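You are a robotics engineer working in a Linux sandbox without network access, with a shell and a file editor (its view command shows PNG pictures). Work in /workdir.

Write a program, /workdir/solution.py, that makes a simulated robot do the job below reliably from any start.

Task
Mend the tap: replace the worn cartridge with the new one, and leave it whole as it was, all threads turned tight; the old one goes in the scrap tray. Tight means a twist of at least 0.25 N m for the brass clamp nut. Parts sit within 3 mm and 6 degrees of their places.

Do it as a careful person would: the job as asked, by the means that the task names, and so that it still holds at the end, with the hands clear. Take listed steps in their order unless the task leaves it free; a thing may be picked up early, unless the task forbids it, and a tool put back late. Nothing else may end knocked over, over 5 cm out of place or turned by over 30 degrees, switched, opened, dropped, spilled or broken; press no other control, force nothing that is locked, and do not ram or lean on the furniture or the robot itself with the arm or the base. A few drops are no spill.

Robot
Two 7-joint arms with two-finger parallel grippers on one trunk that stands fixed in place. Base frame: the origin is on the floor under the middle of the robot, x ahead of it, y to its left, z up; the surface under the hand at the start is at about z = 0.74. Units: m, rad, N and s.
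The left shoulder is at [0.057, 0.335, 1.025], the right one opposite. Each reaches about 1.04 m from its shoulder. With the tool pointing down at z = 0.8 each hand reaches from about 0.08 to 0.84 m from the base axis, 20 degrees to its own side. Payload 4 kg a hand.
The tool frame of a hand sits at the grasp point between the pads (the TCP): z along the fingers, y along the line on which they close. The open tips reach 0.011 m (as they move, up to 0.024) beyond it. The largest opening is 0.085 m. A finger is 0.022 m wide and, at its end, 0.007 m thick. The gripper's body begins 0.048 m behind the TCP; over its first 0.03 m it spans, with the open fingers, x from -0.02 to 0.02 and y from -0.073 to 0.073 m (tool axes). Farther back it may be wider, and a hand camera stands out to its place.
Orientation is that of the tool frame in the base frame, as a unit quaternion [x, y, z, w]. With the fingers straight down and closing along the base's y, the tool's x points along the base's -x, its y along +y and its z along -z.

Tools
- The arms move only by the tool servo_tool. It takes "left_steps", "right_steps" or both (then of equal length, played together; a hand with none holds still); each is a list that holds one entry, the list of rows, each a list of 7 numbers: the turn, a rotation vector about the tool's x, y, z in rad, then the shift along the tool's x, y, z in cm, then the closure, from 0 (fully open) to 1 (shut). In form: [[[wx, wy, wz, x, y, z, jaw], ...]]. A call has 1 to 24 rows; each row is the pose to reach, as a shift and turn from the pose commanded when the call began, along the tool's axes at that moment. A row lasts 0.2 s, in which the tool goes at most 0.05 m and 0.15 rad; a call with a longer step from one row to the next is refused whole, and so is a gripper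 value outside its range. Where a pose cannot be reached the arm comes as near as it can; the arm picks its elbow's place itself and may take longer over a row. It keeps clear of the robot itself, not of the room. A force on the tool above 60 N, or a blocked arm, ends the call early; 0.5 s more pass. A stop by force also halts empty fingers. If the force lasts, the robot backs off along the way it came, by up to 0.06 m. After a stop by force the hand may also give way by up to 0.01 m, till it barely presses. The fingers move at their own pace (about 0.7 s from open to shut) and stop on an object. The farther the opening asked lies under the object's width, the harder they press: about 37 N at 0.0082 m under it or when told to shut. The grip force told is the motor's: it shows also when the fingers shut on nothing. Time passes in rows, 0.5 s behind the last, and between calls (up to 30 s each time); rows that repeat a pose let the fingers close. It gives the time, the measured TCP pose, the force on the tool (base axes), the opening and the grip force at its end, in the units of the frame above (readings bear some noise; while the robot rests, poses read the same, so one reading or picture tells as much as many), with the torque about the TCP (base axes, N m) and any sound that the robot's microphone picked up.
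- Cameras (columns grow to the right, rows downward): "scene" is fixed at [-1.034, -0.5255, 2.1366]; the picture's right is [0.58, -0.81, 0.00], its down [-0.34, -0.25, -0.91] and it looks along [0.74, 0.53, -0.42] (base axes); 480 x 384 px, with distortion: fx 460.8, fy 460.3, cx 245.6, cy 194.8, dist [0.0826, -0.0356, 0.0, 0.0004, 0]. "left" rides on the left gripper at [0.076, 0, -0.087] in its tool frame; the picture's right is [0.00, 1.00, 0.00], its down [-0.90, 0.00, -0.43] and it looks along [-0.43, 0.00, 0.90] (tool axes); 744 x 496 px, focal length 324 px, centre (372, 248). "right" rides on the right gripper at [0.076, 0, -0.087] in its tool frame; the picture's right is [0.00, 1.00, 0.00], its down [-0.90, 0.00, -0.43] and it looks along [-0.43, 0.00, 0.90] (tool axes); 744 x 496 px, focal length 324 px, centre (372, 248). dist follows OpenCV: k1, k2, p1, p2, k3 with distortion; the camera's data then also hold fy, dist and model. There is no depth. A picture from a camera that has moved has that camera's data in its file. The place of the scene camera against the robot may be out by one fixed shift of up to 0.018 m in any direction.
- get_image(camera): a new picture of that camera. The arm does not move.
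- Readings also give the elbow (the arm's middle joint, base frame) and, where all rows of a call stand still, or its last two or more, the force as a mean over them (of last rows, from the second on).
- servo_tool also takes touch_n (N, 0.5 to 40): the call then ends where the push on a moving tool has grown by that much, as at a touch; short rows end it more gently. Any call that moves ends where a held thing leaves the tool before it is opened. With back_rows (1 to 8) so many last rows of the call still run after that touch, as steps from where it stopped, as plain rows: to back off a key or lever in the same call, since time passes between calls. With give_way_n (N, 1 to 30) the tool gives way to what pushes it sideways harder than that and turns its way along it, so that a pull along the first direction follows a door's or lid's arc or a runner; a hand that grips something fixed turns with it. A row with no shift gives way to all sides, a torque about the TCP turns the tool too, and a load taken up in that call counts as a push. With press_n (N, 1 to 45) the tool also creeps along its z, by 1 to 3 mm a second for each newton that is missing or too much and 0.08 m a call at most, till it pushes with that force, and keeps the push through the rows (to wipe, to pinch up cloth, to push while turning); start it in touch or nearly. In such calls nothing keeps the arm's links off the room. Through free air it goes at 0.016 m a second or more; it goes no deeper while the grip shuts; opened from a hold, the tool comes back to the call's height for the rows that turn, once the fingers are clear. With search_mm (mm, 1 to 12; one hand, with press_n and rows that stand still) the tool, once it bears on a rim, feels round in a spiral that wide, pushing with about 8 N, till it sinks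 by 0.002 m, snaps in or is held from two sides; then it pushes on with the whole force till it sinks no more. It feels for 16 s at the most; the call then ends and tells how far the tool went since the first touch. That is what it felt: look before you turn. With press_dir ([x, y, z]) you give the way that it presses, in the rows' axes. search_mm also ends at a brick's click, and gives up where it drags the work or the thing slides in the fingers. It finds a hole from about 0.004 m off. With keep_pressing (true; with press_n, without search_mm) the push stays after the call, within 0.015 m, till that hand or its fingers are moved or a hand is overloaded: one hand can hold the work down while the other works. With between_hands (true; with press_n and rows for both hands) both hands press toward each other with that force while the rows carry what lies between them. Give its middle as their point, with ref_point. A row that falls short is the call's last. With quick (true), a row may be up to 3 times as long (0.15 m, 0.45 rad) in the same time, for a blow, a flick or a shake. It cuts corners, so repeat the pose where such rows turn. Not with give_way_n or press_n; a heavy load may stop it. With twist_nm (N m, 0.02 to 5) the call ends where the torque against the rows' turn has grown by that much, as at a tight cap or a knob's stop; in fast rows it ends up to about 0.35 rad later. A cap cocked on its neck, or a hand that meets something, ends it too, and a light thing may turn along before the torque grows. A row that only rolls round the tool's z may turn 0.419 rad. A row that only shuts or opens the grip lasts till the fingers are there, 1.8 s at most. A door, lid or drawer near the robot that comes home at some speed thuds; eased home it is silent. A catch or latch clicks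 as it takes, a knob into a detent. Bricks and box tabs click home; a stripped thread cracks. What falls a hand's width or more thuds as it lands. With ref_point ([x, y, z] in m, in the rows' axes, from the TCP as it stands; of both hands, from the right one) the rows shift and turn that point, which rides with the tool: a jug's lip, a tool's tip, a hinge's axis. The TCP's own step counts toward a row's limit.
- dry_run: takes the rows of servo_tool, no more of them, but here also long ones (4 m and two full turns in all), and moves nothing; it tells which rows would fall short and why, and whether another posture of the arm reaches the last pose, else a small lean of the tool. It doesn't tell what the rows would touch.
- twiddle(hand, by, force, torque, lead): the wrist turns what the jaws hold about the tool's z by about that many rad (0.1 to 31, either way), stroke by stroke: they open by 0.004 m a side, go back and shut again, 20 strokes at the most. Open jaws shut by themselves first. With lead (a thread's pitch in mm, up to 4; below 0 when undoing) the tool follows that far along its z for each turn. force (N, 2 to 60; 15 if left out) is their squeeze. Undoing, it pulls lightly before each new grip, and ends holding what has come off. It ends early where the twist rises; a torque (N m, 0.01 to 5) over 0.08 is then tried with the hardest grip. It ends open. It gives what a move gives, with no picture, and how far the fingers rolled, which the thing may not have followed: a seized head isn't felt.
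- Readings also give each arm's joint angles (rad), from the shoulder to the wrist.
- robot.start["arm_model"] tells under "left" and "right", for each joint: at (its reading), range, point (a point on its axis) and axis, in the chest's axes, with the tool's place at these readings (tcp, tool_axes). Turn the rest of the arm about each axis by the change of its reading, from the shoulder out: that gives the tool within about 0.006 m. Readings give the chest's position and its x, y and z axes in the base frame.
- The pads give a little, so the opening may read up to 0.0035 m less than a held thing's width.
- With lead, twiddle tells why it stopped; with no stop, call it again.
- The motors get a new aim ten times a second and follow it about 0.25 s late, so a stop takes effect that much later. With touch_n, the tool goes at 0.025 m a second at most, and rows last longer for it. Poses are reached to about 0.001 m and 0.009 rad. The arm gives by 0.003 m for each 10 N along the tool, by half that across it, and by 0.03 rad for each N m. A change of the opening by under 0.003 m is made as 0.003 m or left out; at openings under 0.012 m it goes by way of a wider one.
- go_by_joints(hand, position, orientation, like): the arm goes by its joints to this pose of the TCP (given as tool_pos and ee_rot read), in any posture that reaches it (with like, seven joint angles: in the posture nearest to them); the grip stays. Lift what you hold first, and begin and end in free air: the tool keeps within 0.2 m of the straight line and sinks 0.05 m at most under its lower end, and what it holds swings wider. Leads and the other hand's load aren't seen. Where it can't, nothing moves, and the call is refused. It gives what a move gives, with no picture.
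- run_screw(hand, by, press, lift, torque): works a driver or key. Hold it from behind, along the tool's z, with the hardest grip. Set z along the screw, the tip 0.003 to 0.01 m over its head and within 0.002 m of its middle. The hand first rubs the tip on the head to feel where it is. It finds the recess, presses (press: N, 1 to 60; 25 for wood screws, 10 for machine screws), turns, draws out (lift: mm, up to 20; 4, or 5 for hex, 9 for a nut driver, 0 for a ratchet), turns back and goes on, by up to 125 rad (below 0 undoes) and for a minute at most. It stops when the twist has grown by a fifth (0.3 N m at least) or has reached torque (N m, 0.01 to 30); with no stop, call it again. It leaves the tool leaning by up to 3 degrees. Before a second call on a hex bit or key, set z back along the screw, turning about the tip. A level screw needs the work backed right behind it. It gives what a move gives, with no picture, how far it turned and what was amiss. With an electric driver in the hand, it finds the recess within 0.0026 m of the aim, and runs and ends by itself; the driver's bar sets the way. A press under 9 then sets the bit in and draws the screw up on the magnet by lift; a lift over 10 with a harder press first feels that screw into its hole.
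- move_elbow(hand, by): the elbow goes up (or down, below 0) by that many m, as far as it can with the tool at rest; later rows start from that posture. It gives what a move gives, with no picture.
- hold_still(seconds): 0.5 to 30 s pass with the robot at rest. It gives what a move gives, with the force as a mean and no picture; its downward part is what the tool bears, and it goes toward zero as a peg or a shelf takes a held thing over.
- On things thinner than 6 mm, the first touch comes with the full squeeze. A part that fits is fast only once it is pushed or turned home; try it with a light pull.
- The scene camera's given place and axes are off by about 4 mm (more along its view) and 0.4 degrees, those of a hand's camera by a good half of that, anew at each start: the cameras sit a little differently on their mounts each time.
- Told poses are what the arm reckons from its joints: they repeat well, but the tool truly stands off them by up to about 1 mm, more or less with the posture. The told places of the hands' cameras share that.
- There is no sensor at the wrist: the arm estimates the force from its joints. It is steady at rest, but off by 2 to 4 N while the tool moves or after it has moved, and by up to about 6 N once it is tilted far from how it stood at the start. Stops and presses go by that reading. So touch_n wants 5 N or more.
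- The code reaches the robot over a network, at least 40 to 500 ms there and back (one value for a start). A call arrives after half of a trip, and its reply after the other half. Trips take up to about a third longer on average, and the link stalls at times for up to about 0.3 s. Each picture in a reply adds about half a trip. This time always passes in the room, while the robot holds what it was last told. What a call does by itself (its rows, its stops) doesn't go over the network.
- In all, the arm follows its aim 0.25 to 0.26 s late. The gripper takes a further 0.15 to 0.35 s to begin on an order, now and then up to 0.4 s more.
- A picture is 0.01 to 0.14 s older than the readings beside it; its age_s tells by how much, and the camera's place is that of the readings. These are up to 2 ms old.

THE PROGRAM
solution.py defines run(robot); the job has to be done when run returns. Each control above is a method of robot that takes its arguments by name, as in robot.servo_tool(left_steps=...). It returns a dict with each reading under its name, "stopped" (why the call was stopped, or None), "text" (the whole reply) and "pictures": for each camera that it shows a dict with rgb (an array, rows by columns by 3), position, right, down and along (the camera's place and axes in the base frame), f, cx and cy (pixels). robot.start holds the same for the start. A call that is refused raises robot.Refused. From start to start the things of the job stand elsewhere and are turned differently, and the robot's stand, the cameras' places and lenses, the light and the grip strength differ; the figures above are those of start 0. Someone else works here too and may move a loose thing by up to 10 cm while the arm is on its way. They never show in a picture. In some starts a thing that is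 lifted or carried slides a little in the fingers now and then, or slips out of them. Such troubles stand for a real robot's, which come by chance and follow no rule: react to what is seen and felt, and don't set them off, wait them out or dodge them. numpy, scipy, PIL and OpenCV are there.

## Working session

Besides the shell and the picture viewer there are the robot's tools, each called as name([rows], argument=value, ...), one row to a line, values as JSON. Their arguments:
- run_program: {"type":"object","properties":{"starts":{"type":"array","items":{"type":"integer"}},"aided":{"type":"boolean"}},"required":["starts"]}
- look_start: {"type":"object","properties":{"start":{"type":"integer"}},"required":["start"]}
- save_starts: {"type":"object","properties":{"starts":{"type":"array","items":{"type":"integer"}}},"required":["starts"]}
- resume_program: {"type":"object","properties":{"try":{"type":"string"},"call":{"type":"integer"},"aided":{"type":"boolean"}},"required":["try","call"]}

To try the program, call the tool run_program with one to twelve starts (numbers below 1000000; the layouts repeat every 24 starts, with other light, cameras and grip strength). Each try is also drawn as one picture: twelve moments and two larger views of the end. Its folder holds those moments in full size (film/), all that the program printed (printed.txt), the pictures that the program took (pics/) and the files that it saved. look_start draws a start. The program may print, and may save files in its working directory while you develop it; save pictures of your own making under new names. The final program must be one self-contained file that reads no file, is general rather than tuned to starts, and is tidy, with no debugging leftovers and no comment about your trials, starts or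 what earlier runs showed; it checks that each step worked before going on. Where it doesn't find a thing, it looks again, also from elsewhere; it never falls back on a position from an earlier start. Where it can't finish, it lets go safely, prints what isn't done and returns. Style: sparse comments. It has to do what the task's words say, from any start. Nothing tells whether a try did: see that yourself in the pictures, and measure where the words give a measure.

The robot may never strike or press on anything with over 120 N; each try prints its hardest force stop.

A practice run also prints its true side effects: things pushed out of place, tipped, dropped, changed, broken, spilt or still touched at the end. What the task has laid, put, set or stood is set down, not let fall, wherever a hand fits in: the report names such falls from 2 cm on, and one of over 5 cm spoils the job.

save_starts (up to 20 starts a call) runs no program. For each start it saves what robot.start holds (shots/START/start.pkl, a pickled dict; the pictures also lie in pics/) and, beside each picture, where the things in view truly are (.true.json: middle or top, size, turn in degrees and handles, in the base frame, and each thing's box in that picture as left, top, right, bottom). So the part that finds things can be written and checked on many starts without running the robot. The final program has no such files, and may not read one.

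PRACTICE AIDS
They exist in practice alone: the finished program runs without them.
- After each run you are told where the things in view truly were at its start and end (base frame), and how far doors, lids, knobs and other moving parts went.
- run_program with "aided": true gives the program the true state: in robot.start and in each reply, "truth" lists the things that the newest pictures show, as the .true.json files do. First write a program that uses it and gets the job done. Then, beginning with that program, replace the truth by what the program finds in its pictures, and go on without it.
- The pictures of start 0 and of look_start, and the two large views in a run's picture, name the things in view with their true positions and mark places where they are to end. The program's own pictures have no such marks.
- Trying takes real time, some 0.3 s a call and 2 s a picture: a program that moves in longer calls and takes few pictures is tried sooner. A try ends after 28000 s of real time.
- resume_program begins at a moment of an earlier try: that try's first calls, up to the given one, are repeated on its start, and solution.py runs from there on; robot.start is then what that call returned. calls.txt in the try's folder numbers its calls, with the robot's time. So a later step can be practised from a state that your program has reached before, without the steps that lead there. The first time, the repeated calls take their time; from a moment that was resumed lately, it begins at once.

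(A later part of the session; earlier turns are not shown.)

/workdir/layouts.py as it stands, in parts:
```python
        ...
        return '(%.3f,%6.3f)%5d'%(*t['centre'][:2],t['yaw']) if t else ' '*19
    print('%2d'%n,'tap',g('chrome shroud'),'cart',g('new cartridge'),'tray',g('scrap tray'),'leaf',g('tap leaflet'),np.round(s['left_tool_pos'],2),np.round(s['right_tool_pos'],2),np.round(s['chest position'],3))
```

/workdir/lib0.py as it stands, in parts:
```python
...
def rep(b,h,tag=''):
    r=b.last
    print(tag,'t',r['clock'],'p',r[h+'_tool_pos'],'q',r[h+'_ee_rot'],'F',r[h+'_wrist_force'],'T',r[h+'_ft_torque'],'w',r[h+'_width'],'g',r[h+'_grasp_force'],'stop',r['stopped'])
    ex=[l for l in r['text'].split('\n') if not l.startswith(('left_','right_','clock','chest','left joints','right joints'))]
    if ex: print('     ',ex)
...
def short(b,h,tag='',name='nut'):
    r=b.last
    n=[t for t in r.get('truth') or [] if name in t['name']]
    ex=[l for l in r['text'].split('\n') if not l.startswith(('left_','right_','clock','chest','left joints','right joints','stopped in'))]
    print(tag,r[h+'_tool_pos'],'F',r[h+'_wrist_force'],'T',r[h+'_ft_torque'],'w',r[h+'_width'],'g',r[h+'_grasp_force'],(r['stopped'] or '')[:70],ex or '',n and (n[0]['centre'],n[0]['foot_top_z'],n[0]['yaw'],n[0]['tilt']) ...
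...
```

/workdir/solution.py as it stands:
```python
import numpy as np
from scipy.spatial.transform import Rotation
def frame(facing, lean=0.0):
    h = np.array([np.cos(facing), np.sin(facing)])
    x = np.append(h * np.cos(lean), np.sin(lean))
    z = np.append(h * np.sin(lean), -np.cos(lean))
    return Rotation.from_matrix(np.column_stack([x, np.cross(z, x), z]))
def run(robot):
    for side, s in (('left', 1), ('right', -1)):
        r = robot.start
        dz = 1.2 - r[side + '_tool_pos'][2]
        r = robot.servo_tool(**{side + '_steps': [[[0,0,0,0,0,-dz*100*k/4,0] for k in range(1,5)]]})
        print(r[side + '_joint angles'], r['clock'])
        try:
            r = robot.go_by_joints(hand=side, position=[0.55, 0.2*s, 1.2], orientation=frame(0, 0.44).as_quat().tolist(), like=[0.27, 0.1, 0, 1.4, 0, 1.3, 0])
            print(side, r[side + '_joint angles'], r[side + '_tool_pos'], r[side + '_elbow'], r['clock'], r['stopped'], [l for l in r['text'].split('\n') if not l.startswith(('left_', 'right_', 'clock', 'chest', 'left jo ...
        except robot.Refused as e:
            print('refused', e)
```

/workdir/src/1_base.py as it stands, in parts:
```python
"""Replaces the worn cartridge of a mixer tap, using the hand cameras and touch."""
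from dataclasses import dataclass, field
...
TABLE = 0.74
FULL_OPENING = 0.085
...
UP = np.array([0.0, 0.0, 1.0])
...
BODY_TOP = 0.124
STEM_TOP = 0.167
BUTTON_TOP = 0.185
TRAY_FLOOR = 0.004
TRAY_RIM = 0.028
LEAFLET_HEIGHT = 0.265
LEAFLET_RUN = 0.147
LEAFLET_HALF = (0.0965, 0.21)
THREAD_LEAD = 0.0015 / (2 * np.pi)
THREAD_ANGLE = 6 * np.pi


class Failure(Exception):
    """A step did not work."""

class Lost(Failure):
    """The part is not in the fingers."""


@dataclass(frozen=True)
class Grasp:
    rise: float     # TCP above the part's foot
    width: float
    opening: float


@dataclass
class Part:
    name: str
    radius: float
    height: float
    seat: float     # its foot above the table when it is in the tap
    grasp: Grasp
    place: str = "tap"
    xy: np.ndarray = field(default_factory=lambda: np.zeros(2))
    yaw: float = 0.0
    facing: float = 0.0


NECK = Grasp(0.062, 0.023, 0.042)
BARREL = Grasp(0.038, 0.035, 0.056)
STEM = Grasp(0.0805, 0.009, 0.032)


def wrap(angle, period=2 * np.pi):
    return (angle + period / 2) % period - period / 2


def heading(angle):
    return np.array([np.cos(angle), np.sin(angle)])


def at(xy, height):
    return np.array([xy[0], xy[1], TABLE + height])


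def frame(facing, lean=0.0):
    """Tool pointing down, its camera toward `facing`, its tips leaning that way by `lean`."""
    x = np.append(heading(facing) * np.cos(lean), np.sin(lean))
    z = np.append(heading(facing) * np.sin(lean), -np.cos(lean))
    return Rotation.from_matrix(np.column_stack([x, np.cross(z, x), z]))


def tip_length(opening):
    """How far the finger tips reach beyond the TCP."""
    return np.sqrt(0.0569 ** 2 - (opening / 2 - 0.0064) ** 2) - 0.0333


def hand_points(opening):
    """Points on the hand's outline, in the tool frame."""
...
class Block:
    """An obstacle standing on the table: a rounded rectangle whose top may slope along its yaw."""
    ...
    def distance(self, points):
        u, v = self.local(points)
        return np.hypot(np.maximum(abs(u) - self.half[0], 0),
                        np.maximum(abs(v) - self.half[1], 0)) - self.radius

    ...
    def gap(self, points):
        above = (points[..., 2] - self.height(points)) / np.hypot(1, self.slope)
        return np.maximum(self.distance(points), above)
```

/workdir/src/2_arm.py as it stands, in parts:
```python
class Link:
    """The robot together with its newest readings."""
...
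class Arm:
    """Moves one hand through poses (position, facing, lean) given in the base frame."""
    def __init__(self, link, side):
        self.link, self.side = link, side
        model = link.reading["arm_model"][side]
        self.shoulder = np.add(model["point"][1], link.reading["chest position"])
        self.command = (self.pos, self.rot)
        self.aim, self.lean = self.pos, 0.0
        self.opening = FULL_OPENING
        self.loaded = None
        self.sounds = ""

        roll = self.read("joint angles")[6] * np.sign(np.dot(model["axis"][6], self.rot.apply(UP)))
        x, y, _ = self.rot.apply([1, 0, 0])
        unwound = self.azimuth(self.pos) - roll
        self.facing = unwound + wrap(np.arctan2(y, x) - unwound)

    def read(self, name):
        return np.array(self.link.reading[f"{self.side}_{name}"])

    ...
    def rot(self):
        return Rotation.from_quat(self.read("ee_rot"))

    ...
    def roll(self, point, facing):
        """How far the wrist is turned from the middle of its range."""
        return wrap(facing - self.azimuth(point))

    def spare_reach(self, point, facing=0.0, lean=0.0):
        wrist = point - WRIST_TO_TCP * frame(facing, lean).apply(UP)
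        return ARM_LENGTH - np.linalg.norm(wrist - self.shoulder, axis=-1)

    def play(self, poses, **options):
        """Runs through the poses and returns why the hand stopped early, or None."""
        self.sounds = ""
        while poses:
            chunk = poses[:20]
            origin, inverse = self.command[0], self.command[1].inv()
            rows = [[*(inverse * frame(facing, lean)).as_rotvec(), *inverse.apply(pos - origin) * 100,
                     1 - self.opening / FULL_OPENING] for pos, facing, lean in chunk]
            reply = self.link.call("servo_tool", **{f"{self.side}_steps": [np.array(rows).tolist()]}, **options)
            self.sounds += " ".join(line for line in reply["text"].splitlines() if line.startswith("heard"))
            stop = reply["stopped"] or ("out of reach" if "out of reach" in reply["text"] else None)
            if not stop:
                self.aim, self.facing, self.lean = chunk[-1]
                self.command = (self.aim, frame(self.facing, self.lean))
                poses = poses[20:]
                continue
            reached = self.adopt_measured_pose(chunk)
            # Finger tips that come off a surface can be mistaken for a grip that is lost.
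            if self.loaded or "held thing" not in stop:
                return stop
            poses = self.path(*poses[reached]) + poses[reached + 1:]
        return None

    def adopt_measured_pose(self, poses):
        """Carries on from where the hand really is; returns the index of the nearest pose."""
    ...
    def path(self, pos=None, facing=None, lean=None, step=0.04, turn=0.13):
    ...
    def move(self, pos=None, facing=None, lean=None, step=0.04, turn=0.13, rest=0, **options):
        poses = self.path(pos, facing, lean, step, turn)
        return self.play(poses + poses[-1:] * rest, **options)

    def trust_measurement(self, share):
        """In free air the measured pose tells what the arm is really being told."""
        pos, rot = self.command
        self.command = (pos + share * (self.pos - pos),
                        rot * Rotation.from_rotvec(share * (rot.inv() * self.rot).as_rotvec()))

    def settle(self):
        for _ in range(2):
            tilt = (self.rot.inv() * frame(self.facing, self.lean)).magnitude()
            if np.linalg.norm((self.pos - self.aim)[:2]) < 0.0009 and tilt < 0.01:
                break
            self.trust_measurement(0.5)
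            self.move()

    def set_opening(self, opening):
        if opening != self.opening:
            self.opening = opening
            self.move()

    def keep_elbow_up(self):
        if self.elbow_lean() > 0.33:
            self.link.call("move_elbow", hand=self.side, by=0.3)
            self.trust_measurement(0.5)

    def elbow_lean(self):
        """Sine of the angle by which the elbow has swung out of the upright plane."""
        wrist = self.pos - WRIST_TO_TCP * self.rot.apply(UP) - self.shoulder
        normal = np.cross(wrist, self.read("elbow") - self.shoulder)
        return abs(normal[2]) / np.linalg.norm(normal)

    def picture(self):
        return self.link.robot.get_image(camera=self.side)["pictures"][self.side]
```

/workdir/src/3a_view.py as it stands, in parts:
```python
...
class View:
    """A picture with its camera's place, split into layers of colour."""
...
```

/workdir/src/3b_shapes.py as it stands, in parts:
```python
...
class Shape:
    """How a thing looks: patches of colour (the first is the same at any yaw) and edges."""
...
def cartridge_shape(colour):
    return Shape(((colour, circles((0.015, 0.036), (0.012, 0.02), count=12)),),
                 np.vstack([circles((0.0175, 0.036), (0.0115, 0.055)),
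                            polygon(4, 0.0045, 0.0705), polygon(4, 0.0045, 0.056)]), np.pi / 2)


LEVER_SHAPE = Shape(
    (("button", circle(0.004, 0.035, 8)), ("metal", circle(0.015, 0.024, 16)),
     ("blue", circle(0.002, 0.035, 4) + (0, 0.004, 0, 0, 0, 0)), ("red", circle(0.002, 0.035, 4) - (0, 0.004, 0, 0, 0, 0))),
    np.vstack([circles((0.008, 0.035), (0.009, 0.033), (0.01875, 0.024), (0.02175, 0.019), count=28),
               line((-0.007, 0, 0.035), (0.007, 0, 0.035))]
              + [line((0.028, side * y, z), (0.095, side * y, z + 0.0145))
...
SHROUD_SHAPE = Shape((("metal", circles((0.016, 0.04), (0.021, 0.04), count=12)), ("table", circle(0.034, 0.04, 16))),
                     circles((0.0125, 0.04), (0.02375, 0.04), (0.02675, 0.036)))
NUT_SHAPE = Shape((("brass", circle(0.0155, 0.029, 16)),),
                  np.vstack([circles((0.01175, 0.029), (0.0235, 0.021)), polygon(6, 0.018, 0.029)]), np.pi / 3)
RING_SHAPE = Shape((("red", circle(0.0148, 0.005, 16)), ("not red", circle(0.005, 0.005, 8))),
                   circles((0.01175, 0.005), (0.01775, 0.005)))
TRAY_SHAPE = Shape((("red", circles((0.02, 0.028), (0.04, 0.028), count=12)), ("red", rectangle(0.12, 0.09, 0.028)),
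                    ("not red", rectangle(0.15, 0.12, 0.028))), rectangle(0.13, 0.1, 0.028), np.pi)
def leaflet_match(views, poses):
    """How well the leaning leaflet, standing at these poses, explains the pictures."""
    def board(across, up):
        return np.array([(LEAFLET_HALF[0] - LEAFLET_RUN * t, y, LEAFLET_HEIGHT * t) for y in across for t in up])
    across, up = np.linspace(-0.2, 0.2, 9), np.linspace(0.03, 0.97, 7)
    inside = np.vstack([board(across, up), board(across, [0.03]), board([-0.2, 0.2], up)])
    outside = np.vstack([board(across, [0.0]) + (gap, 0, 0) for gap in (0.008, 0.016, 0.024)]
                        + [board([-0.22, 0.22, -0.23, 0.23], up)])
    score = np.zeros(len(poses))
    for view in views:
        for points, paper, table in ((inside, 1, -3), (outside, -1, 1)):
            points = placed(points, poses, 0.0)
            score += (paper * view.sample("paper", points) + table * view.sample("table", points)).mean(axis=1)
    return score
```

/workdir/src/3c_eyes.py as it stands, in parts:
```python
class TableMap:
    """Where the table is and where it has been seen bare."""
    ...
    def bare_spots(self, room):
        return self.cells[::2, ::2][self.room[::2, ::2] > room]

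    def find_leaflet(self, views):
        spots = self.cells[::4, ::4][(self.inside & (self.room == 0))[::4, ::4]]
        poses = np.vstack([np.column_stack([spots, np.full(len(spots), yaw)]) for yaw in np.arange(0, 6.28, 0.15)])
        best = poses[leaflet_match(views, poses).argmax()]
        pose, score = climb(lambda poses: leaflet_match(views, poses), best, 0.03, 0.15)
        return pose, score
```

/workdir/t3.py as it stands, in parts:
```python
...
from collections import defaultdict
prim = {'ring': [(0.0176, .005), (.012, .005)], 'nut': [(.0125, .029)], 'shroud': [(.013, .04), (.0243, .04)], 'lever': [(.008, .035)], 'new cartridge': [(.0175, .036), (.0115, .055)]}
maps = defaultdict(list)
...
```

```bash
cd /workdir && cp src/4_job.py old_job.py && python - <<'EOF'
s=open('src/1_base.py').read()
a=s.index('class Lost'); b=s.index('def wrap')
s=s[:a]+s[b:]
s=s.replace("THREAD_ANGLE = 6 * np.pi\n","THREAD_ANGLE = 6 * np.pi\nGOOD_MATCH = 0.34\nLEANS = (0.0, 0.15, 0.3, 0.45, 0.6, 0.75)\n")
s=s.replace('''def frame(facing''','''def steps_between(start, end, step=0.03):
    count = int(np.ceil(np.linalg.norm(end - start) / step - 0.01))
    return [start + (end - start) * (k + 1) / count for k in range(count)]


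def frame(facing''')
open('src/1_base.py','w').write(s)
s=open('src/3c_eyes.py').read()
s=s.replace('''        return pose, score
''','''        if score > 0.4 * len(views):
            return Block(pose[:2], LEAFLET_HEIGHT, 0.005, pose[2], LEAFLET_HALF, LEAFLET_HEIGHT / LEAFLET_RUN)
        return None
''')
s+='''

@dataclass(frozen=True)
class Grasp:
    rise: float     # of the TCP above the part's foot
    width: float
    opening: float


NECK = Grasp(0.062, 0.023, 0.042)
BARREL = Grasp(0.038, 0.035, 0.056)
STEM = Grasp(0.0805, 0.009, 0.032)


@dataclass(eq=False)
class Part:
    name: str
    shape: Shape
    radius: float
    height: float
    seat: float = 0.0   # of its foot above the table when it is in the tap
    grasp: Grasp = None
    place: str = "tap"
    xy: np.ndarray = None
    yaw: float = 0.0
    facing: float = 0.0     # of the hand when it last gripped or left the part


class Scene:
    """What is known about the things on the table."""

    def __init__(self):
        self.lever = Part("lever", LEVER_SHAPE, 0.022, 0.035, 0.150, Grasp(0.026, 0.044, 0.064))
        self.shroud = Part("shroud", SHROUD_SHAPE, 0.027, 0.040, 0.110, Grasp(0.032, 0.054, 0.076))
        self.nut = Part("nut", NUT_SHAPE, 0.024, 0.029, 0.116, Grasp(0.025, 0.048, 0.068))
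        self.ring = Part("ring", RING_SHAPE, 0.0176, 0.005, 0.130, Grasp(0.0215, 0.035, 0.045))
        self.worn = Part("worn cartridge", cartridge_shape("tan"), 0.0175, 0.073, 0.094, NECK)
        self.new = Part("new cartridge", cartridge_shape("blue"), 0.0175, 0.073, 0.094, STEM, place="unknown")
        self.tray = Part("scrap tray", TRAY_SHAPE, 0.0, TRAY_RIM, place="unknown")
        self.parts = [self.lever, self.shroud, self.nut, self.ring, self.worn, self.new, self.tray]
        self.table = self.leaflet = self.tap_xy = self.tap_yaw = None

    def tap_top(self):
        return max([BODY_TOP] + [part.seat + part.height for part in self.parts if part.place == "tap"])

    def fixtures(self):
        blocks = [self.leaflet] if self.leaflet else []
        if self.tap_xy is not None:
            spout = self.tap_xy + 0.045 * heading(self.tap_yaw)
            blocks += [Block(self.tap_xy, self.tap_top(), 0.027),
                       Block(self.tap_xy, 0.014, 0.0, self.tap_yaw, (0.045, 0.06)),
                       Block(spout, 0.09, 0.016, self.tap_yaw, (0.045, 0.0))]
            if self.lever.place == "tap":
                blocks.append(Block(spout, BUTTON_TOP, 0.01, self.tap_yaw, (0.05, 0.0)))
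        return blocks

    def block_of(self, part):
        if part is self.tray:
            return Block(part.xy, part.height, 0.0, part.yaw, (0.065, 0.05))
        return Block(part.xy, part.height + TRAY_FLOOR, part.radius)

    def blocks(self, ignore=()):
        blocks = self.fixtures()
        for part in self.parts:
            if part.place in ("table", "tray") and part not in ignore:
                blocks.append(self.block_of(part))
                if part is self.lever:
                    blocks.append(Block(part.xy + 0.05 * heading(part.yaw), 0.037, 0.01, part.yaw, (0.045, 0.0)))
        return blocks

    def room(self, spots, ignore=()):
        return np.min([block.distance(spots) for block in self.blocks(ignore)], axis=0)

    def in_tray(self, xy):
        return self.tray.place == "table" and self.block_of(self.tray).distance(xy) <= 0

    def sight(self, part, views, foot=0.0, within=None):
        """Looks for a thing in these pictures and notes where it is, if it is found."""
        spots = self.table.spots()
        if within:
            spots = spots[np.linalg.norm(spots - part.xy, axis=1) < within]
        tops = np.column_stack([spots, np.full(len(spots), TABLE + foot + part.height)])
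        fits = []
        for view in views:
            rays = tops[:, None] + np.linspace(0, 0.7, 24)[:, None] * (view.position - tops[:, None])
            in_sight = np.ones(len(spots), bool)
            for block in self.blocks([part, self.tray] + [self.worn] * (part is self.tray)):
                in_sight &= block.gap(rays).min(axis=1) > 0
            fits.append(part.shape.find(view, spots[in_sight], foot))
        pose, score = max(fits, key=lambda fit: fit[1])
        if score > GOOD_MATCH:
            part.xy, part.yaw = pose[:2], pose[2]
        return score > GOOD_MATCH

    def watch(self, view):
        """Follows the loose things in this picture, in case one has been moved."""
        for part in self.parts:
            if part.place == "table":
                self.sight(part, [view], within=0.12)

    def free_spot(self, arms, near, tail=None):
        """A bare place that the arms reach well, with room for the fingers and for a lever's arm along `tail`."""
        spots = self.table.bare_spots(0.05)
        room = self.room(spots)
        if tail is not None:
            for length in (0.05, 0.1):
                room = np.minimum(room, self.room(spots + length * heading(tail)) + 0.02)
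        points = np.column_stack([spots, np.full(len(spots), TABLE + 0.2)])
        spare = np.min([arm.spare_reach(points) for arm in arms], axis=0)
        score = 5 * np.minimum(room, 0.085) + 2 * np.minimum(spare, 0.11) - np.linalg.norm(spots - near, axis=1)
        usable = (room > 0.055) & (spare > 0.015) & (spare < 0.33)
        if not usable.any():
            raise Failure("there is no free place on the table")
        return spots[usable][score[usable].argmax()]
'''
open('src/3c_eyes.py','w').write(s)
s=open('src/2_arm.py').read()
s=s.replace('''        self.sounds = ""

        roll''','''        self.camera_error = np.zeros(3)
        self.sounds = ""

        roll''')
s=s.replace('''        self.sounds = ""
        while poses:''','''        while poses:''')
s=s.replace('''    def picture(self):
        return self.link.robot.get_image(camera=self.side)["pictures"][self.side]
''','''    def unwind(self, pos, facing, lean):
        """Goes to a pose in free air with the elbow up and all joints far from their limits."""
        swing = self.azimuth(pos) * -np.sign(self.shoulder[1])
        self.link.call("go_by_joints", hand=self.side, position=pos.tolist(),
                       orientation=frame(facing, lean).as_quat().tolist(), like=[swing, 0.1, 0, 1.4, 0, 1.3, 0])
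        self.adopt_measured_pose([(pos, facing, lean)])

    def look(self):
        picture = self.link.robot.get_image(camera=self.side)["pictures"][self.side]
        return View(picture, -self.rot.apply(self.camera_error))
''')
open('src/2_arm.py','w').write(s)
EOF
cat > src/4_job.py <<'EOF'


class Handler:
    """Finds, carries and sets down the loose things, with one hand at a time."""

    def __init__(self, robot):
        self.link = Link(robot)
        self.arms = [Arm(self.link, side) for side in ("left", "right")]
        self.arm = self.arms[0]
        self.scene = Scene()
        self.grasp = None

    @property
    def held(self):
        return self.arm.loaded

    def holding(self):
        return self.arm.read("grasp_force") > 8 and self.arm.width > 0.004

    def expect_no_stop(self, stop):
        if self.held and not self.holding():
            part, self.arm.loaded = self.held, None
            part.place, part.xy = "unknown", self.arm.pos[:2]
            raise Failure(f"the {part.name} left the fingers")
        if stop:
            raise Failure(stop)

    def outline(self, facing, lean):
        """The hand and what it holds, as offsets from the TCP."""
        points = frame(facing, lean).apply(hand_points(self.arm.opening))
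        if self.held:
            part, foot = self.held, -self.grasp.rise - 0.008
            rim = [np.append(part.radius * heading(a), foot) for a in np.arange(8) * np.pi / 4]
            if part is self.scene.lever:
                rim += [np.append(r * heading(facing + part.yaw - part.facing), foot + 0.01) for r in (0.04, 0.07, 0.1)]
            points = np.vstack([points, rim])
        return points

    def clear_height(self, pos, facing, lean, floor=0.015):
        """The lowest height of the TCP at which the hand passes over everything at this place."""
        offsets = self.outline(facing, lean)
        points = pos + offsets
        lowest = np.full(len(points), TABLE + floor)
        for block in self.scene.blocks():
            near = block.distance(points) < 0.025
            lowest[near] = np.maximum(lowest, block.height(points, 0.02) + 0.008)[near]
        return (lowest - offsets[:, 2]).max()

    def travel(self, pos, facing, lean=0.0):
        """Goes up, over whatever is in the way and down to the pose."""
        arm = self.arm
        facing = arm.azimuth(pos) + arm.roll(pos, facing)
        floor = 0.08 if np.linalg.norm((pos - arm.aim)[:2]) > 0.03 else 0.015
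        across = [(arm.aim, arm.facing, arm.lean)] + arm.path(pos, facing, lean, step=0.03, turn=0.12)
        heights = np.array([max(pose[0][2], self.clear_height(*pose, floor)) for pose in across])
        heights = np.minimum(np.maximum.accumulate(heights), np.maximum.accumulate(heights[::-1])[::-1])
        for k in range(1, len(heights)):
            heights[k] = max(heights[k], heights[k - 1] - 0.03)
            heights[-k - 1] = max(heights[-k - 1], heights[-k] - 0.03)
        across = [(np.append(p[:2], z), f, l) for (p, f, l), z in zip(across, heights)]
        rise = [(p, *across[0][1:]) for p in steps_between(arm.aim, across[0][0])]
        sink = [(p, facing, lean) for p in steps_between(across[-1][0], pos)]
        self.expect_no_stop(arm.play(rise + across[1:] + sink))
        arm.trust_measurement(0.3)
        arm.keep_elbow_up()

    def withdraw(self):
        self.arm.opening = FULL_OPENING
        self.travel(at([0.38, np.copysign(0.42, self.arm.shoulder[1])], 0.42), 0.0)

    def use(self, arm):
        if arm is not self.arm:
            self.withdraw()
            self.arm = arm

    def lower_to(self, pos, touch=6):
        """Goes straight down and tells whether something was touched on the way."""
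        arm = self.arm
        stop = arm.move(pos, step=0.02, touch_n=touch)
        touched = bool(stop) and "force on the tool changed" in stop
        self.expect_no_stop(None if touched else stop)
        if touched:
            arm.aim = np.append(pos[:2], arm.pos[2])
            arm.command = (arm.aim, frame(arm.facing, arm.lean))
        return touched

    def lift(self, distance, step=0.02):
        self.expect_no_stop(self.arm.move(self.arm.aim + distance * UP, step=step))

    def lookouts(self, near, height):
        """Pictures from above: first round `near`, then all over the table."""
        arms = sorted(self.arms, key=lambda arm: arm is not self.arm)
        places = [(self.arm, near + shift) for shift in ((0, 0), (0, 0.14), (0, -0.14), (-0.14, 0))] * (near is not None)
        places += [(arm, np.array([x, y * np.sign(arm.shoulder[1])]))
                   for arm in arms[:1 if self.held else 2] for x, y in ((0.66, 0.08), (0.66, 0.36), (0.46, 0.36), (0.46, 0.08))]
        for arm, xy in places:
            self.use(arm)
            if not self.held:
                arm.opening = FULL_OPENING
            facing = arm.azimuth(xy)
            pos = at(xy, height)
            pos[2] = max(pos[2], self.clear_height(pos, facing, 0.44))
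            if 0.01 < arm.spare_reach(pos, facing, 0.44) and np.linalg.norm(xy - arm.shoulder[:2]) > 0.33:
                self.travel(pos, facing, 0.44)
                yield arm.look()

    def search(self, part, views, foot=0.0, height=0.3):
        """Finds a thing in these pictures or else from other places."""
        if not self.scene.sight(part, views, foot):
            near = np.array([0.55, 0.0]) if part.xy is None else part.xy
            if not any(self.scene.sight(part, [view], foot) for view in self.lookouts(near, height)):
                raise Failure(f"the {part.name} is not to be seen")

    def grasp_pos(self, xy, foot, grasp, facing, lean):
        return at(xy - 0.01 * np.sin(lean) * heading(facing), foot + grasp.rise + 0.011 * np.sin(lean))

    def hover_rise(self, part, grasp):
        return max(part.height + 0.035 - grasp.rise, 0.03)

    def foot_of(self, part):
        return TRAY_FLOOR * self.scene.in_tray(part.xy)

    def facings(self, arm, part, grasp):
        """The ways in which the hand may be turned to take a part, the best first."""
        if part is self.scene.lever:
            turns = [part.yaw + end + turn for end in (0, np.pi) for turn in (0, 0.35, -0.35, 0.7, -0.7)]
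            return sorted(turns, key=lambda facing: abs(np.sin(facing - part.yaw)))
        turns = part.yaw + np.arange(4) * np.pi / 2 if grasp is STEM else arm.azimuth(part.xy) + np.arange(-5, 6) * 0.4
        return sorted(turns, key=lambda facing: abs(arm.roll(part.xy, facing)))

    def plan_grasp(self, arm, part, grasp, leans=(0.0,), suits=lambda facing: True):
        """The best facing and lean for taking a part off the table, or None."""
        options, blocks = [], self.scene.blocks([part])
        for lean in leans:
            for rank, facing in enumerate(filter(suits, self.facings(arm, part, grasp))):
                pos = self.grasp_pos(part.xy, self.foot_of(part), grasp, facing, lean)
                if abs(arm.roll(pos, facing)) < 2.4 and arm.spare_reach(pos + 0.08 * UP, facing, lean) > 0.01:
                    points = pos + frame(facing, lean).apply(hand_points(grasp.opening))
                    points = np.vstack([points, points + 0.02 * UP, points + 0.04 * UP])
                    room = min(block.gap(points).min() for block in blocks)
                    if room > 0.003:
                        options.append((min(room, 0.015) - 0.0001 * rank - 0.02 * lean, facing, lean))
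        return max(options)[1:] if options else None

    def close_on(self, part, grasp):
        arm = self.arm
        soft = part is self.scene.ring
        if soft:
            arm.set_opening(grasp.width + 0.002)
        arm.set_opening(max(grasp.width - (0.009 if soft else 0.014), 0.0))
        if not self.holding():
            arm.move(rest=3)
        width = arm.width
        if not self.holding() or abs(width - grasp.width) > 0.0035:
            arm.set_opening(grasp.opening)
            raise Failure(f"the fingers closed to {width * 1000:.0f} mm, not on the {part.name}")
        arm.loaded, self.grasp, part.facing = part, grasp, arm.facing

    def let_go(self):
        self.arm.loaded = None
        self.arm.set_opening(self.grasp.opening)

    def pick(self, arm, part, grasp, facing, lean):
        self.use(arm)
        arm.opening, foot = grasp.opening, self.foot_of(part)
        self.travel(self.grasp_pos(part.xy, foot, grasp, facing, lean) + self.hover_rise(part, grasp) * UP, facing, lean)
        pose, score = part.shape.fit(arm.look(), [*part.xy, part.yaw], foot, 0.012, 0.8)
        if score < GOOD_MATCH:
            part.place = "unknown"
            raise Failure(f"the {part.name} is not where it was")
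        part.xy, part.yaw = pose[:2], pose[2]
        facing = arm.facing + (wrap(part.yaw - arm.facing, np.pi / 2) if grasp is STEM else 0.0)
        if grasp is STEM and abs(facing - arm.facing) > 0.2:
            raise Failure(f"the {part.name} is turned otherwise than it seemed")
        pos = self.grasp_pos(part.xy, foot, grasp, facing, lean)
        arm.move(np.append(pos[:2], arm.aim[2]), facing)
        arm.settle()
        if part is self.scene.ring:
            self.lower_to(pos - 0.006 * UP)
        elif self.lower_to(pos, touch=8):
            raise Failure(f"the fingers came down on something beside the {part.name}")
        self.close_on(part, grasp)
        part.place = "hand"
        self.lift(0.025)

    def look_down_on(self, xy, facing, lean):
        """Brings the held part over a place and brings the picture of the table up to date."""
        pos = self.grasp_pos(xy, 0.125, self.grasp, facing, lean)
        pos[2] = max(pos[2], self.clear_height(pos, facing, lean))
        self.travel(pos, facing, lean)
        self.scene.watch(self.arm.look())

    def set_down(self, xy, facing, lean, floor=0.0):
        arm, part = self.arm, self.held
        pos = self.grasp_pos(xy, floor, self.grasp, facing, lean)
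        self.travel(pos + 0.04 * UP, facing, lean)
        self.lower_to(pos - 0.015 * UP)
        if arm.pos[2] - pos[2] > 0.02:
            raise Failure(f"something is in the way of the {part.name}")
        part.xy, part.place = xy, "table"
        part.yaw += arm.facing - part.facing
        self.let_go()
        self.lift(self.hover_rise(part, self.grasp))

    def park(self, near, others=()):
        """Sets the held part down on a free place that this hand and the others reach."""
        arm, part, scene = self.arm, self.held, self.scene
        facing = arm.facing if arm.lean == 0 and abs(arm.roll(near, arm.facing)) < 0.7 else arm.azimuth(near)
        tail = facing + part.yaw - part.facing if part is scene.lever else None
        for _ in range(4):
            spot = scene.free_spot([arm, *others], near, tail)
            self.look_down_on(spot, facing, arm.lean)
            if scene.room(spot) > 0.05:
                return self.set_down(spot, facing, arm.lean)
        raise Failure(f"there is no place for the {part.name}")

    def shift(self, part, receiver):
        """Moves a part that `receiver` can't take as it stands to a place where it can."""
        grasp = BARREL if part in (self.scene.new, self.scene.worn) else part.grasp
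        for arm in sorted(self.arms, key=lambda arm: arm is not receiver):
            plan = self.plan_grasp(arm, part, grasp, LEANS[:1 if part is self.scene.ring else None])
            if plan:
                self.pick(arm, part, grasp, *plan)
                return self.park(part.xy, [receiver])
        raise Failure(f"the {part.name} is out of reach")

    def fetch(self, arm, part, lean=0.0, suits=lambda facing: True):
        for _ in range(3):
            plan = self.plan_grasp(arm, part, part.grasp, (lean,), suits)
            if plan:
                return self.pick(arm, part, part.grasp, *plan)
            self.shift(part, arm)
        raise Failure(f"the {part.name} can't be gripped")


class Job(Handler):
    """The work at the tap. Every step starts from the state that it finds, so it can be tried again."""

    def __init__(self, robot):
        super().__init__(robot)
        self.start_views = [View(robot.start["pictures"][arm.side]) for arm in self.arms]
        self.worker = self.tap_facing = None
        self.tap_rise = 0.0

    def survey(self):
        scene, views = self.scene, list(self.start_views)
        for self.arm in self.arms:
            arm = self.arm
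            arm.move(at(arm.aim, 0.46))
            arm.unwind(at([0.55, np.copysign(0.2, arm.shoulder[1])], 0.46), 0.0, 0.44)
            views.append(arm.look())
        scene.table = TableMap(views)
        scene.leaflet = scene.table.find_leaflet(views)
        scene.tap_xy = None
        self.search(scene.lever, views, scene.lever.seat, 0.46)
        scene.tap_xy, scene.tap_yaw = scene.lever.xy, scene.lever.yaw
        self.worker = max(self.arms, key=lambda arm: arm.spare_reach(self.on_tap(0.2)))
        for self.arm in sorted(self.arms, key=lambda arm: arm is self.worker):
            if self.arm is not self.worker:
                self.withdraw()
        for part in (scene.tray, scene.new):
            self.search(part, views)
            part.place = "table"

    def measure_tap(self):
        """Views from three sides tell the tap's axis apart from the error in the camera's place."""
        scene, lever, arm = self.scene, self.scene.lever, self.worker
        self.use(arm)
        arm.camera_error, rows, seen = np.zeros(3), [], []
        for turn in (-1.5, 1.5, 0.0):
            azimuth = arm.azimuth(scene.tap_xy)
            self.tap_facing = azimuth + wrap(scene.tap_yaw - azimuth, np.pi)
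            view = self.look_at_tap(azimuth + turn if turn else self.tap_facing)
            pose, score = lever.shape.fit(view, [*scene.tap_xy, scene.tap_yaw], lever.seat, 0.012, 0.6)
            if score < GOOD_MATCH:
                raise Failure("the lever is not to be seen on the tap")
            scene.tap_xy, scene.tap_yaw = pose[:2], pose[2]
            rows.append(np.hstack([np.eye(2), arm.rot.as_matrix()[:2, :2]]))
            seen.append(pose[:2])
        solution, residual = np.linalg.lstsq(np.vstack(rows), np.hstack(seen), rcond=None)[:2]
        if residual[0] > 0.002 ** 2:
            raise Failure("the views of the tap don't agree")
        scene.tap_xy, arm.camera_error[:2] = solution[:2], solution[2:]
        self.tap_facing += wrap(scene.tap_yaw - self.tap_facing, np.pi)
        lever.yaw = scene.tap_yaw

    def on_tap(self, height):
        return at(self.scene.tap_xy, height + self.tap_rise)

    def look_at_tap(self, facing):
        self.arm.opening = FULL_OPENING
        self.travel(self.on_tap(0.215), facing)
        return self.arm.look()

    def height_on_tap(self, part):
        """How high the part's foot is in the tap, going by a picture; None if it isn't there."""
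        self.use(self.worker)
        view = self.look_at_tap(self.tap_facing)
        yaws = self.scene.tap_yaw + np.arange(0, part.shape.period + 0.01, 0.02)
        poses = np.column_stack([np.tile(self.scene.tap_xy, (len(yaws), 1)), yaws])
        feet = part.seat + np.arange(-0.004, 0.035, 0.0005)
        scores = np.array([part.shape.match(view, poses, foot) for foot in feet])
        row, column = np.unravel_index(scores.argmax(), scores.shape)
        if scores.max() < GOOD_MATCH:
            return None
        part.yaw = yaws[column]
        return feet[row]

    def expect_seated(self, part):
        foot = self.height_on_tap(part)
        if foot is None or foot > part.seat + 0.002:
            raise Failure(f"the {part.name} is not on its seat")

    def locate(self, part):
        """Finds a part that has been dropped or moved."""
        scene = self.scene
        if np.linalg.norm(part.xy - scene.tap_xy) < 0.04 and self.height_on_tap(part):
            part.place = "tap"
        else:
            self.search(part, [self.arm.look()])
            part.place = "tray" if part is scene.worn and scene.in_tray(part.xy) else "table"

    def recover(self):
        """Empties the hand safely, clears the work and finds what is missing."""
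        arm = self.arm
        if self.held and self.held.place == "tap":
            self.let_go()
        if not self.held:
            arm.set_opening(max(arm.opening, self.grasp.opening if self.grasp else FULL_OPENING))
        if arm.height < 0.25:
            self.lift(0.05, step=0.01)
        if self.held:
            self.park(arm.pos[:2])
        for part in self.scene.parts:
            if part.place == "unknown" and part.xy is not None:
                self.locate(part)

    def over_tap(self, facing):
        below = self.grasp.rise + 0.008 if self.held else tip_length(self.arm.opening)
        self.travel(self.on_tap(self.scene.tap_top() + below + 0.009), facing)
        self.arm.settle()

    def grip_on_tap(self, part, facing):
        foot = self.height_on_tap(part)
        if foot is None:
            part.place, part.xy = "unknown", self.scene.tap_xy
            raise Failure(f"the {part.name} is not to be seen on the tap")
        foot = part.seat if foot < part.seat + 0.002 else foot
        if part is self.scene.lever:
            facing += wrap(part.yaw - facing, np.pi)
        self.arm.opening = part.grasp.opening
        self.over_tap(facing)
        if self.lower_to(self.on_tap(foot + part.grasp.rise), touch=8):
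            raise Failure(f"the fingers came down on the {part.name}")
        self.close_on(part, part.grasp)

    def draw_out(self, part):
        top = BODY_TOP if part in (self.scene.worn, self.scene.new) else STEM_TOP
        self.expect_no_stop(self.arm.move(self.on_tap(top + part.grasp.rise + 0.017), step=0.008))
        if self.arm.push < -8:
            raise Failure(f"the {part.name} did not come off")
        part.place = "hand"

    def touch_top(self, height, opening):
        """Rests the finger tips on a part of the tap and returns how much higher it is than expected."""
        self.arm.opening = opening
        self.over_tap(self.tap_facing)
        level = self.on_tap(height + tip_length(opening))
        if not self.lower_to(level - 0.006 * UP):
            raise Failure("the finger tips found nothing to rest on")
        return self.arm.pos[2] - level[2]

    def feel_tap_height(self):
        shroud = self.scene.shroud
        self.tap_rise += self.touch_top(shroud.seat + shroud.height, 0.033)
        self.lift(0.01)

    def turn_nut(self, angle, bias):
        """Turns the gripped nut (counter-clockwise above 0) along its thread, pulling or pushing by `bias`."""
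        arm = self.arm
        start, facing = arm.aim, arm.facing
        turns = np.linspace(0, angle, int(np.ceil(abs(angle) / 0.14)) + 1)[1:]
        self.expect_no_stop(arm.play([(start + (bias + THREAD_LEAD * t) * UP, facing + t, 0.0) for t in turns]))

    def regrip_nut(self, facing, angle_up):
        """Takes a new grip on the nut, which is turned up from its seat by this angle."""
        arm, nut = self.arm, self.scene.nut
        arm.move(np.append(self.scene.tap_xy, arm.pos[2]))
        arm.loaded = None
        arm.set_opening(0.06)
        arm.move(self.on_tap(nut.seat + THREAD_LEAD * np.clip(angle_up, 0, THREAD_ANGLE) + nut.grasp.rise))
        arm.move(facing=facing, turn=0.3)
        arm.keep_elbow_up()
        self.close_on(nut, nut.grasp)

    def unscrew(self, start, stroke):
        arm = self.arm
        angle_up = (arm.aim[2] - self.on_tap(self.scene.nut.seat + self.grasp.rise)[2]) / THREAD_LEAD
        for count in range(1, 14):
            low = arm.pos[2]
            self.turn_nut(stroke, 0.003)
            if arm.pos[2] - low > THREAD_LEAD * stroke + 0.0013:
                self.lift(0.004, step=0.004)
                if arm.pos[2] - low > 0.005:
                    return
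            self.regrip_nut(start, angle_up + stroke * count)
        raise Failure("the nut did not come loose")

    def pull_off(self, part):
        if part is self.scene.nut:
            stroke = 2.75
            start = self.worker.azimuth(self.scene.tap_xy) - stroke / 2
            self.grip_on_tap(part, start)
            self.unscrew(start, stroke)
        else:
            self.grip_on_tap(part, self.tap_facing)
        self.draw_out(part)

    def take_off(self, part):
        if part.place == "tap":
            self.pull_off(part)
            self.park(self.scene.tap_xy)

    def lean_for_tray(self, arm):
        xy = self.scene.tray.xy
        return next((lean for lean in LEANS if arm.spare_reach(at(xy, 0.2), arm.azimuth(xy), lean) > 0.012), np.inf)

    def scrap_worn(self):
        scene, worn, tray = self.scene, self.scene.worn, self.scene.tray
        if worn.place == "tray":
            return
        carrier = min(self.arms, key=lambda arm: (self.lean_for_tray(arm), arm is not self.worker))
        lean = self.lean_for_tray(carrier)
        if lean == np.inf:
            raise Failure("the scrap tray is out of reach")
        if worn.place == "tap":
            self.pull_off(worn)
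            if carrier is not self.arm or lean > 0:
                self.park(tray.xy, [carrier])
        if worn.place == "table":
            self.fetch(carrier, worn, lean)
        self.look_down_on(tray.xy, carrier.azimuth(tray.xy), lean)
        self.search(tray, [carrier.look()])
        self.set_down(tray.xy, carrier.azimuth(tray.xy), lean, TRAY_FLOOR)
        worn.place = "unknown"
        self.locate(worn)
        if worn.place != "tray":
            raise Failure("the worn cartridge is not in the tray")

    def slide_on(self, part, facing, free_to):
        """Lowers the held part onto the tap; it has to get within `free_to` of its seat untouched."""
        self.over_tap(facing)
        self.lower_to(self.on_tap(part.seat + self.grasp.rise - 0.004), touch=7)
        if self.above_seat(part) > free_to:
            raise Failure(f"the {part.name} stopped {self.above_seat(part) * 1000:.0f} mm short of its seat")
        part.place = "tap"

    def above_seat(self, part):
        return self.arm.pos[2] - self.on_tap(part.seat + self.grasp.rise)[2]

    def release_on_tap(self):
        self.arm.move(np.append(self.scene.tap_xy, self.arm.pos[2]))
        self.let_go()

    def press(self, limit):
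        """Pushes down step by step until a snap is heard or the force reaches the limit."""
        arm = self.arm
        for _ in range(14):
            if "snap" in arm.sounds or arm.push > limit:
                break
            arm.move(arm.aim - 0.004 * UP, step=0.002, rest=2)

    def fit_cartridge(self):
        arm, new = self.worker, self.scene.new
        self.take_off(new)
        self.fetch(arm, new)
        self.slide_on(new, self.tap_facing, 0.026)
        arm.sounds = ""
        self.press(24)
        if self.above_seat(new) > 0.002:
            # The stem is square, so the slot in the foot may lie across the rib in the bore.
            arm.move(np.append(self.scene.tap_xy, arm.pos[2] + 0.003))
            self.expect_no_stop(arm.move(facing=arm.facing - np.copysign(np.pi / 2, arm.roll(arm.aim, arm.facing))))
            self.press(24)
        self.release_on_tap()
        self.expect_seated(new)

    def fit_ring(self):
        ring = self.scene.ring
        self.take_off(ring)
        self.fetch(self.worker, ring)
        self.slide_on(ring, self.tap_facing, 0.004)
        self.release_on_tap()
        self.expect_seated(ring)

    def tighten(self):
        """Turns on until the pads slip on the knurl; returns the twist that the nut then bears."""
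        arm, twists = self.arm, []
        for _ in range(16):
            self.expect_no_stop(arm.move(facing=arm.facing - 0.1, rest=2))
            twists.append(arm.twist)
        self.release_on_tap()
        return np.mean(sorted(twists)[-3:]) - arm.twist

    def fit_nut(self):
        arm, nut, stroke = self.worker, self.scene.nut, 2.62
        self.take_off(nut)
        self.fetch(arm, nut)
        start = arm.azimuth(self.scene.tap_xy) + stroke / 2
        self.slide_on(nut, start, THREAD_LEAD * THREAD_ANGLE + 0.003)
        for count in range(1, 8):
            self.turn_nut(-stroke, -0.002 if count == 1 else -0.0005)
            self.regrip_nut(start, THREAD_ANGLE - stroke * count)
        for _ in range(4):
            twist = self.tighten()
            print('twist', twist)
            if twist > 0.35:
                return self.expect_seated(nut)
            self.regrip_nut(start, 0.0)
        raise Failure("the nut did not get tight")

    def snap_home(self, part, top, opening):
        self.arm.sounds = ""
        self.release_on_tap()
        self.touch_top(part.seat + top, opening)
        self.press(48)
        self.arm.move(self.on_tap(part.seat + top + 0.035), step=0.01)
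        if "snap" not in self.arm.sounds:
            raise Failure(f"the {part.name} did not snap home")
        self.expect_seated(part)

    def fit_shroud(self):
        shroud = self.scene.shroud
        self.take_off(shroud)
        self.fetch(self.worker, shroud)
        self.slide_on(shroud, self.tap_facing, 0.004)
        self.snap_home(shroud, shroud.height, 0.033)

    def fit_lever(self):
        scene, lever = self.scene, self.scene.lever
        self.take_off(lever)
        self.fetch(self.worker, lever,
                   suits=lambda facing: abs(self.worker.roll(scene.tap_xy, facing + scene.tap_yaw - lever.yaw)) < 2.0)
        self.slide_on(lever, lever.facing + scene.tap_yaw - lever.yaw, 0.004)
        self.snap_home(lever, 0.024, 0.023)
        if abs(wrap(lever.yaw - scene.tap_yaw)) > np.radians(5):
            raise Failure("the lever does not point along the spout")

    def steps(self):
        scene = self.scene
        return [("find the tap, the tray and the new cartridge", self.survey),
                ("measure the tap", self.measure_tap),
                ("take off the lever", lambda: self.take_off(scene.lever)),
                ("feel the tap's height", self.feel_tap_height),
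                ("take off the shroud", lambda: self.take_off(scene.shroud)),
                ("unscrew the nut", lambda: self.take_off(scene.nut)),
                ("take off the ring", lambda: self.take_off(scene.ring)),
                ("put the worn cartridge in the tray", self.scrap_worn),
                ("fit the new cartridge", self.fit_cartridge),
                ("fit the ring", self.fit_ring),
                ("screw on the nut and tighten it", self.fit_nut),
                ("fit the shroud", self.fit_shroud),
                ("fit the lever", self.fit_lever),
                ("withdraw the hand", self.withdraw)]

    def attempt(self, step, tries=6):
        """Returns what kept the step from working, or None."""
        for count in range(tries):
            try:
                if count:
                    self.recover()
                step()
                return None
            except (Failure, self.link.robot.Refused) as trouble:
                reason = str(trouble)
                print('retry:', reason)
        return reason


def run(robot):
    job = Job(robot)
    steps = job.steps()
    for index, (name, step) in enumerate(steps):
        reason = job.attempt(step)
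        if reason:
            print(f"Could not {name}: {reason}.")
            print("Not done: " + "; ".join(name for name, _ in steps[index:]) + ".")
            job.attempt(job.withdraw)
            return
    print("The cartridge is replaced and the tap is whole.")
EOF
cat > src/aid.py <<'EOF'


# ---------------------------------------------------------------- dev only (logging; the logic never reads the truth)
import pickle, traceback, builtins
LOG = open('log.txt', 'w', buffering=1)
TRUTH = {}
NAMES = {'lever': 'tap lever', 'shroud': 'chrome shroud', 'nut': 'brass clamp nut', 'ring': 'ring', 'worn cartridge': 'worn cartridge', 'new cartridge': 'new cartridge', 'scrap tray': 'scrap tray'}
STATE = dict(n=0, job=None, step='')
def log(*a): builtins.print(*a, file=LOG)
def print(*a):
    builtins.print(STATE['step'][-14:] + ':', *a); log('!!', *a)
def take(reply):
    seen = {}
    for t in reply.get('truth') or []:
        if 'centre' in t:
            old = TRUTH.get(t['name']); job = STATE['job']
            held = job and job.held and NAMES[job.held.name] or '-'
            if old and held not in t['name'] and 'button' not in t['name'] and (np.abs(np.subtract(old['centre'], t['centre'])).max() > 0.003 or abs(old['tilt'] - t['tilt']) > 3):
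                log('   ** changed', tline(old), '->', tline(t))
            TRUTH[t['name']] = seen[t['name']] = t
    return seen
def tget(name):
    return next((t for k, t in TRUTH.items() if name in k), None)
def tline(t):
    return t and f"|{t['name'][-13:][:8]} {t['centre'][0]*1000:.0f} {t['centre'][1]*1000:.0f} z{t['foot_top_z'][0]*1000:.0f} y{t['yaw']:.0f} t{t['tilt']}"
_call = Link.call
def call(self, tool, **a):
    r = _call(self, tool, **a)
    seen = take(r)
    job = STATE['job']
    who = '/'.join(f.name for f in traceback.extract_stack()[-6:-1] if f.name not in ('play', 'move', '<lambda>', 'run', '_run', 'attempt'))
    h = job.arm.side
    ex = [l for l in r['text'].split('\n') if not l.startswith(('left_', 'right_', 'clock', 'chest', 'left joints', 'right joints', 'stopped in'))]
    held = job.held and next((t for k, t in seen.items() if NAMES[job.held.name] in k), None)
    R = Rotation.from_quat(r[h + '_ee_rot']).apply([1, 0, 0])
    if held:
        Rt = Rotation.from_quat(r[h + '_ee_rot'])
        c = next((t for k, t in seen.items() if 'button' in k), held) if job.held.name == 'lever' else held
        rel = Rt.inv().apply(np.subtract(c['centre'], r[h + '_tool_pos'])) * 1000
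        ry = wrap(held['yaw'] - np.degrees(np.arctan2(R[1], R[0])), 360)
        prev = STATE.get('rel')
        if prev is not None and prev[0] == held['name'] and (np.abs(prev[1] - rel).max() > 2.2 or abs(prev[2] - held['tilt']) > 2 or (abs(wrap(ry - prev[3], 360)) > 3 and 'tighten' not in who)):
            log('   ** slid', held['name'], np.round(prev[1], 1), prev[2], round(prev[3]), '->', np.round(rel, 1), held['tilt'], round(ry))
        STATE['rel'] = (held['name'], rel, held['tilt'], ry)
    elif not job.held: STATE['rel'] = None
    stop = (r['stopped'] or '').split('): ')[-1][:30].replace('the force on the tool changed ', 'TOUCH')
    ex = [l[:40] for l in ex if tool != 'move_elbow' or 'reach' not in l]
    P = ' '.join(f'{v*1000:.1f}' for v in r[h+'_tool_pos']); F = ' '.join(f'{v:.0f}' for v in r[h+'_wrist_force'])
    log(f"{r['clock']:.0f} {who[-24:]} {h[0]} {P} f{np.arctan2(R[1],R[0]):.3f} F {F} T{r[h+'_ft_torque'][2]} w{r[h+'_width']*1000:.1f} g{r[h+'_grasp_force']:.0f} e{job.arm.elbow_lean():.1f}", stop, *ex, tline(held) or '')
    return r
Link.call = call
def look(self, note=None):
    r = self.link.robot.get_image(camera=self.side)
    seen = take(r)
    p = r['pictures'][self.side]
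    job = STATE['job']
    who = traceback.extract_stack()[-2].name
    name = f"p{STATE['n']:02d}"; STATE['n'] += 1
    sc = job.scene
    meta = dict(pic={k: v for k, v in p.items() if k != 'rgb'}, truth=seen, pos=self.pos, quat=self.rot.as_quat(), side=self.side, step=STATE['step'], who=who, held=job.held and job.held.name, opening=self.opening, width=self.width, note=note,
                err=self.camera_error.copy(), tap=(sc.tap_xy, sc.tap_yaw, job.tap_rise), parts={q.name: (q.place, q.xy, q.yaw, q.facing) for q in sc.parts}, grasp=job.grasp and job.grasp.rise, lean=self.lean, facing=self.facing)
    pickle.dump(meta, open(name + '.pkl', 'wb')); cv2.imwrite(name + '.png', p['rgb'][..., ::-1])
    log('   pic', name, who, note or '')
    return View(p, -self.rot.apply(self.camera_error))
Arm.look = look

_fit = Shape.fit
def fit(self, view, pose, foot, span, turn):
    r = _fit(self, view, pose, foot, span, turn)
    if span != 0.008:
        part = next(p for p in STATE['job'].scene.parts if p.shape is self)
        log('   fit', part.name, np.round(r[0][:2] * 1000, 1), round(np.degrees(r[0][2]) + 90, 1), f's{r[1]:.2f}', tline(tget('button' if part.name == 'lever' else NAMES[part.name])))
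    return r
Shape.fit = fit
_find = Shape.find
def find(self, *a):
    r = _find(self, *a); STATE['best'] = max(STATE.get('best', 0), r[1]); return r
Shape.find = find
_sight = Scene.sight
def sight(self, part, views, *a, **k):
    old = part.xy; STATE['best'] = 0
    r = _sight(self, part, views, *a, **k)
    log('   sight', part.name, r, f"s{STATE['best']:.2f}", *([np.round(part.xy * 1000), 'JUMP' if old is not None and np.linalg.norm(old - part.xy) > 0.012 else ''] if r else []), tline(tget('button' if part.name == 'lever' else NAMES[part.name])))
    return r
Scene.sight = sight
_match = Shape.match
def match(self, view, poses, foot):
    r = _match(self, view, poses, foot); STATE['m'] = max(STATE.get('m', 0), r.max()); return r
Shape.match = match
_height = Job.height_on_tap
def height(self, part):
    STATE['m'] = 0
    r = _height(self, part)
    log('   height', part.name, r and round((r - part.seat) * 1000, 1), f"s{STATE['m']:.2f}", round(np.degrees(part.yaw) + 90, 1), tline(tget(NAMES[part.name])))
    return r
Job.height_on_tap = height
_over = Job.over_tap
def over(self, facing):
    _over(self, facing)
    if self.held: self.arm.look('over')
Job.over_tap = over
_steps = Job.steps
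def steps(self):
    STATE['job'] = self; take(self.link.robot.start)
    def named(name, step):
        def go():
            STATE['step'] = name; log('==', name); step()
            if 'measure' in name: log('   tap', np.round(self.scene.tap_xy * 1000, 1), np.degrees(self.scene.tap_yaw) + 90, np.round(self.arm.camera_error * 1000, 1))
        return go
    return [(n, named(n, s)) for n, s in _steps(self)]
Job.steps = steps
EOF
cat > build.sh <<'EOF'
#!/bin/bash
cd /workdir
case $1 in
 aid) cat src/1_base.py src/3a_view.py src/3b_shapes.py src/3c_eyes.py src/2_arm.py src/4_job.py src/aid.py > solution.py;;
 final) cat src/1_base.py src/3a_view.py src/3b_shapes.py src/3c_eyes.py src/2_arm.py src/4_job.py > solution.py;;
esac
python -c "import ast;ast.parse(open('solution.py').read())"; python -m pyflakes solution.py 2>/dev/null
EOF
./build.sh aid; head -c 0 /dev/null; wc solution.py
```

```text
 1284  6456 59220 solution.py
```

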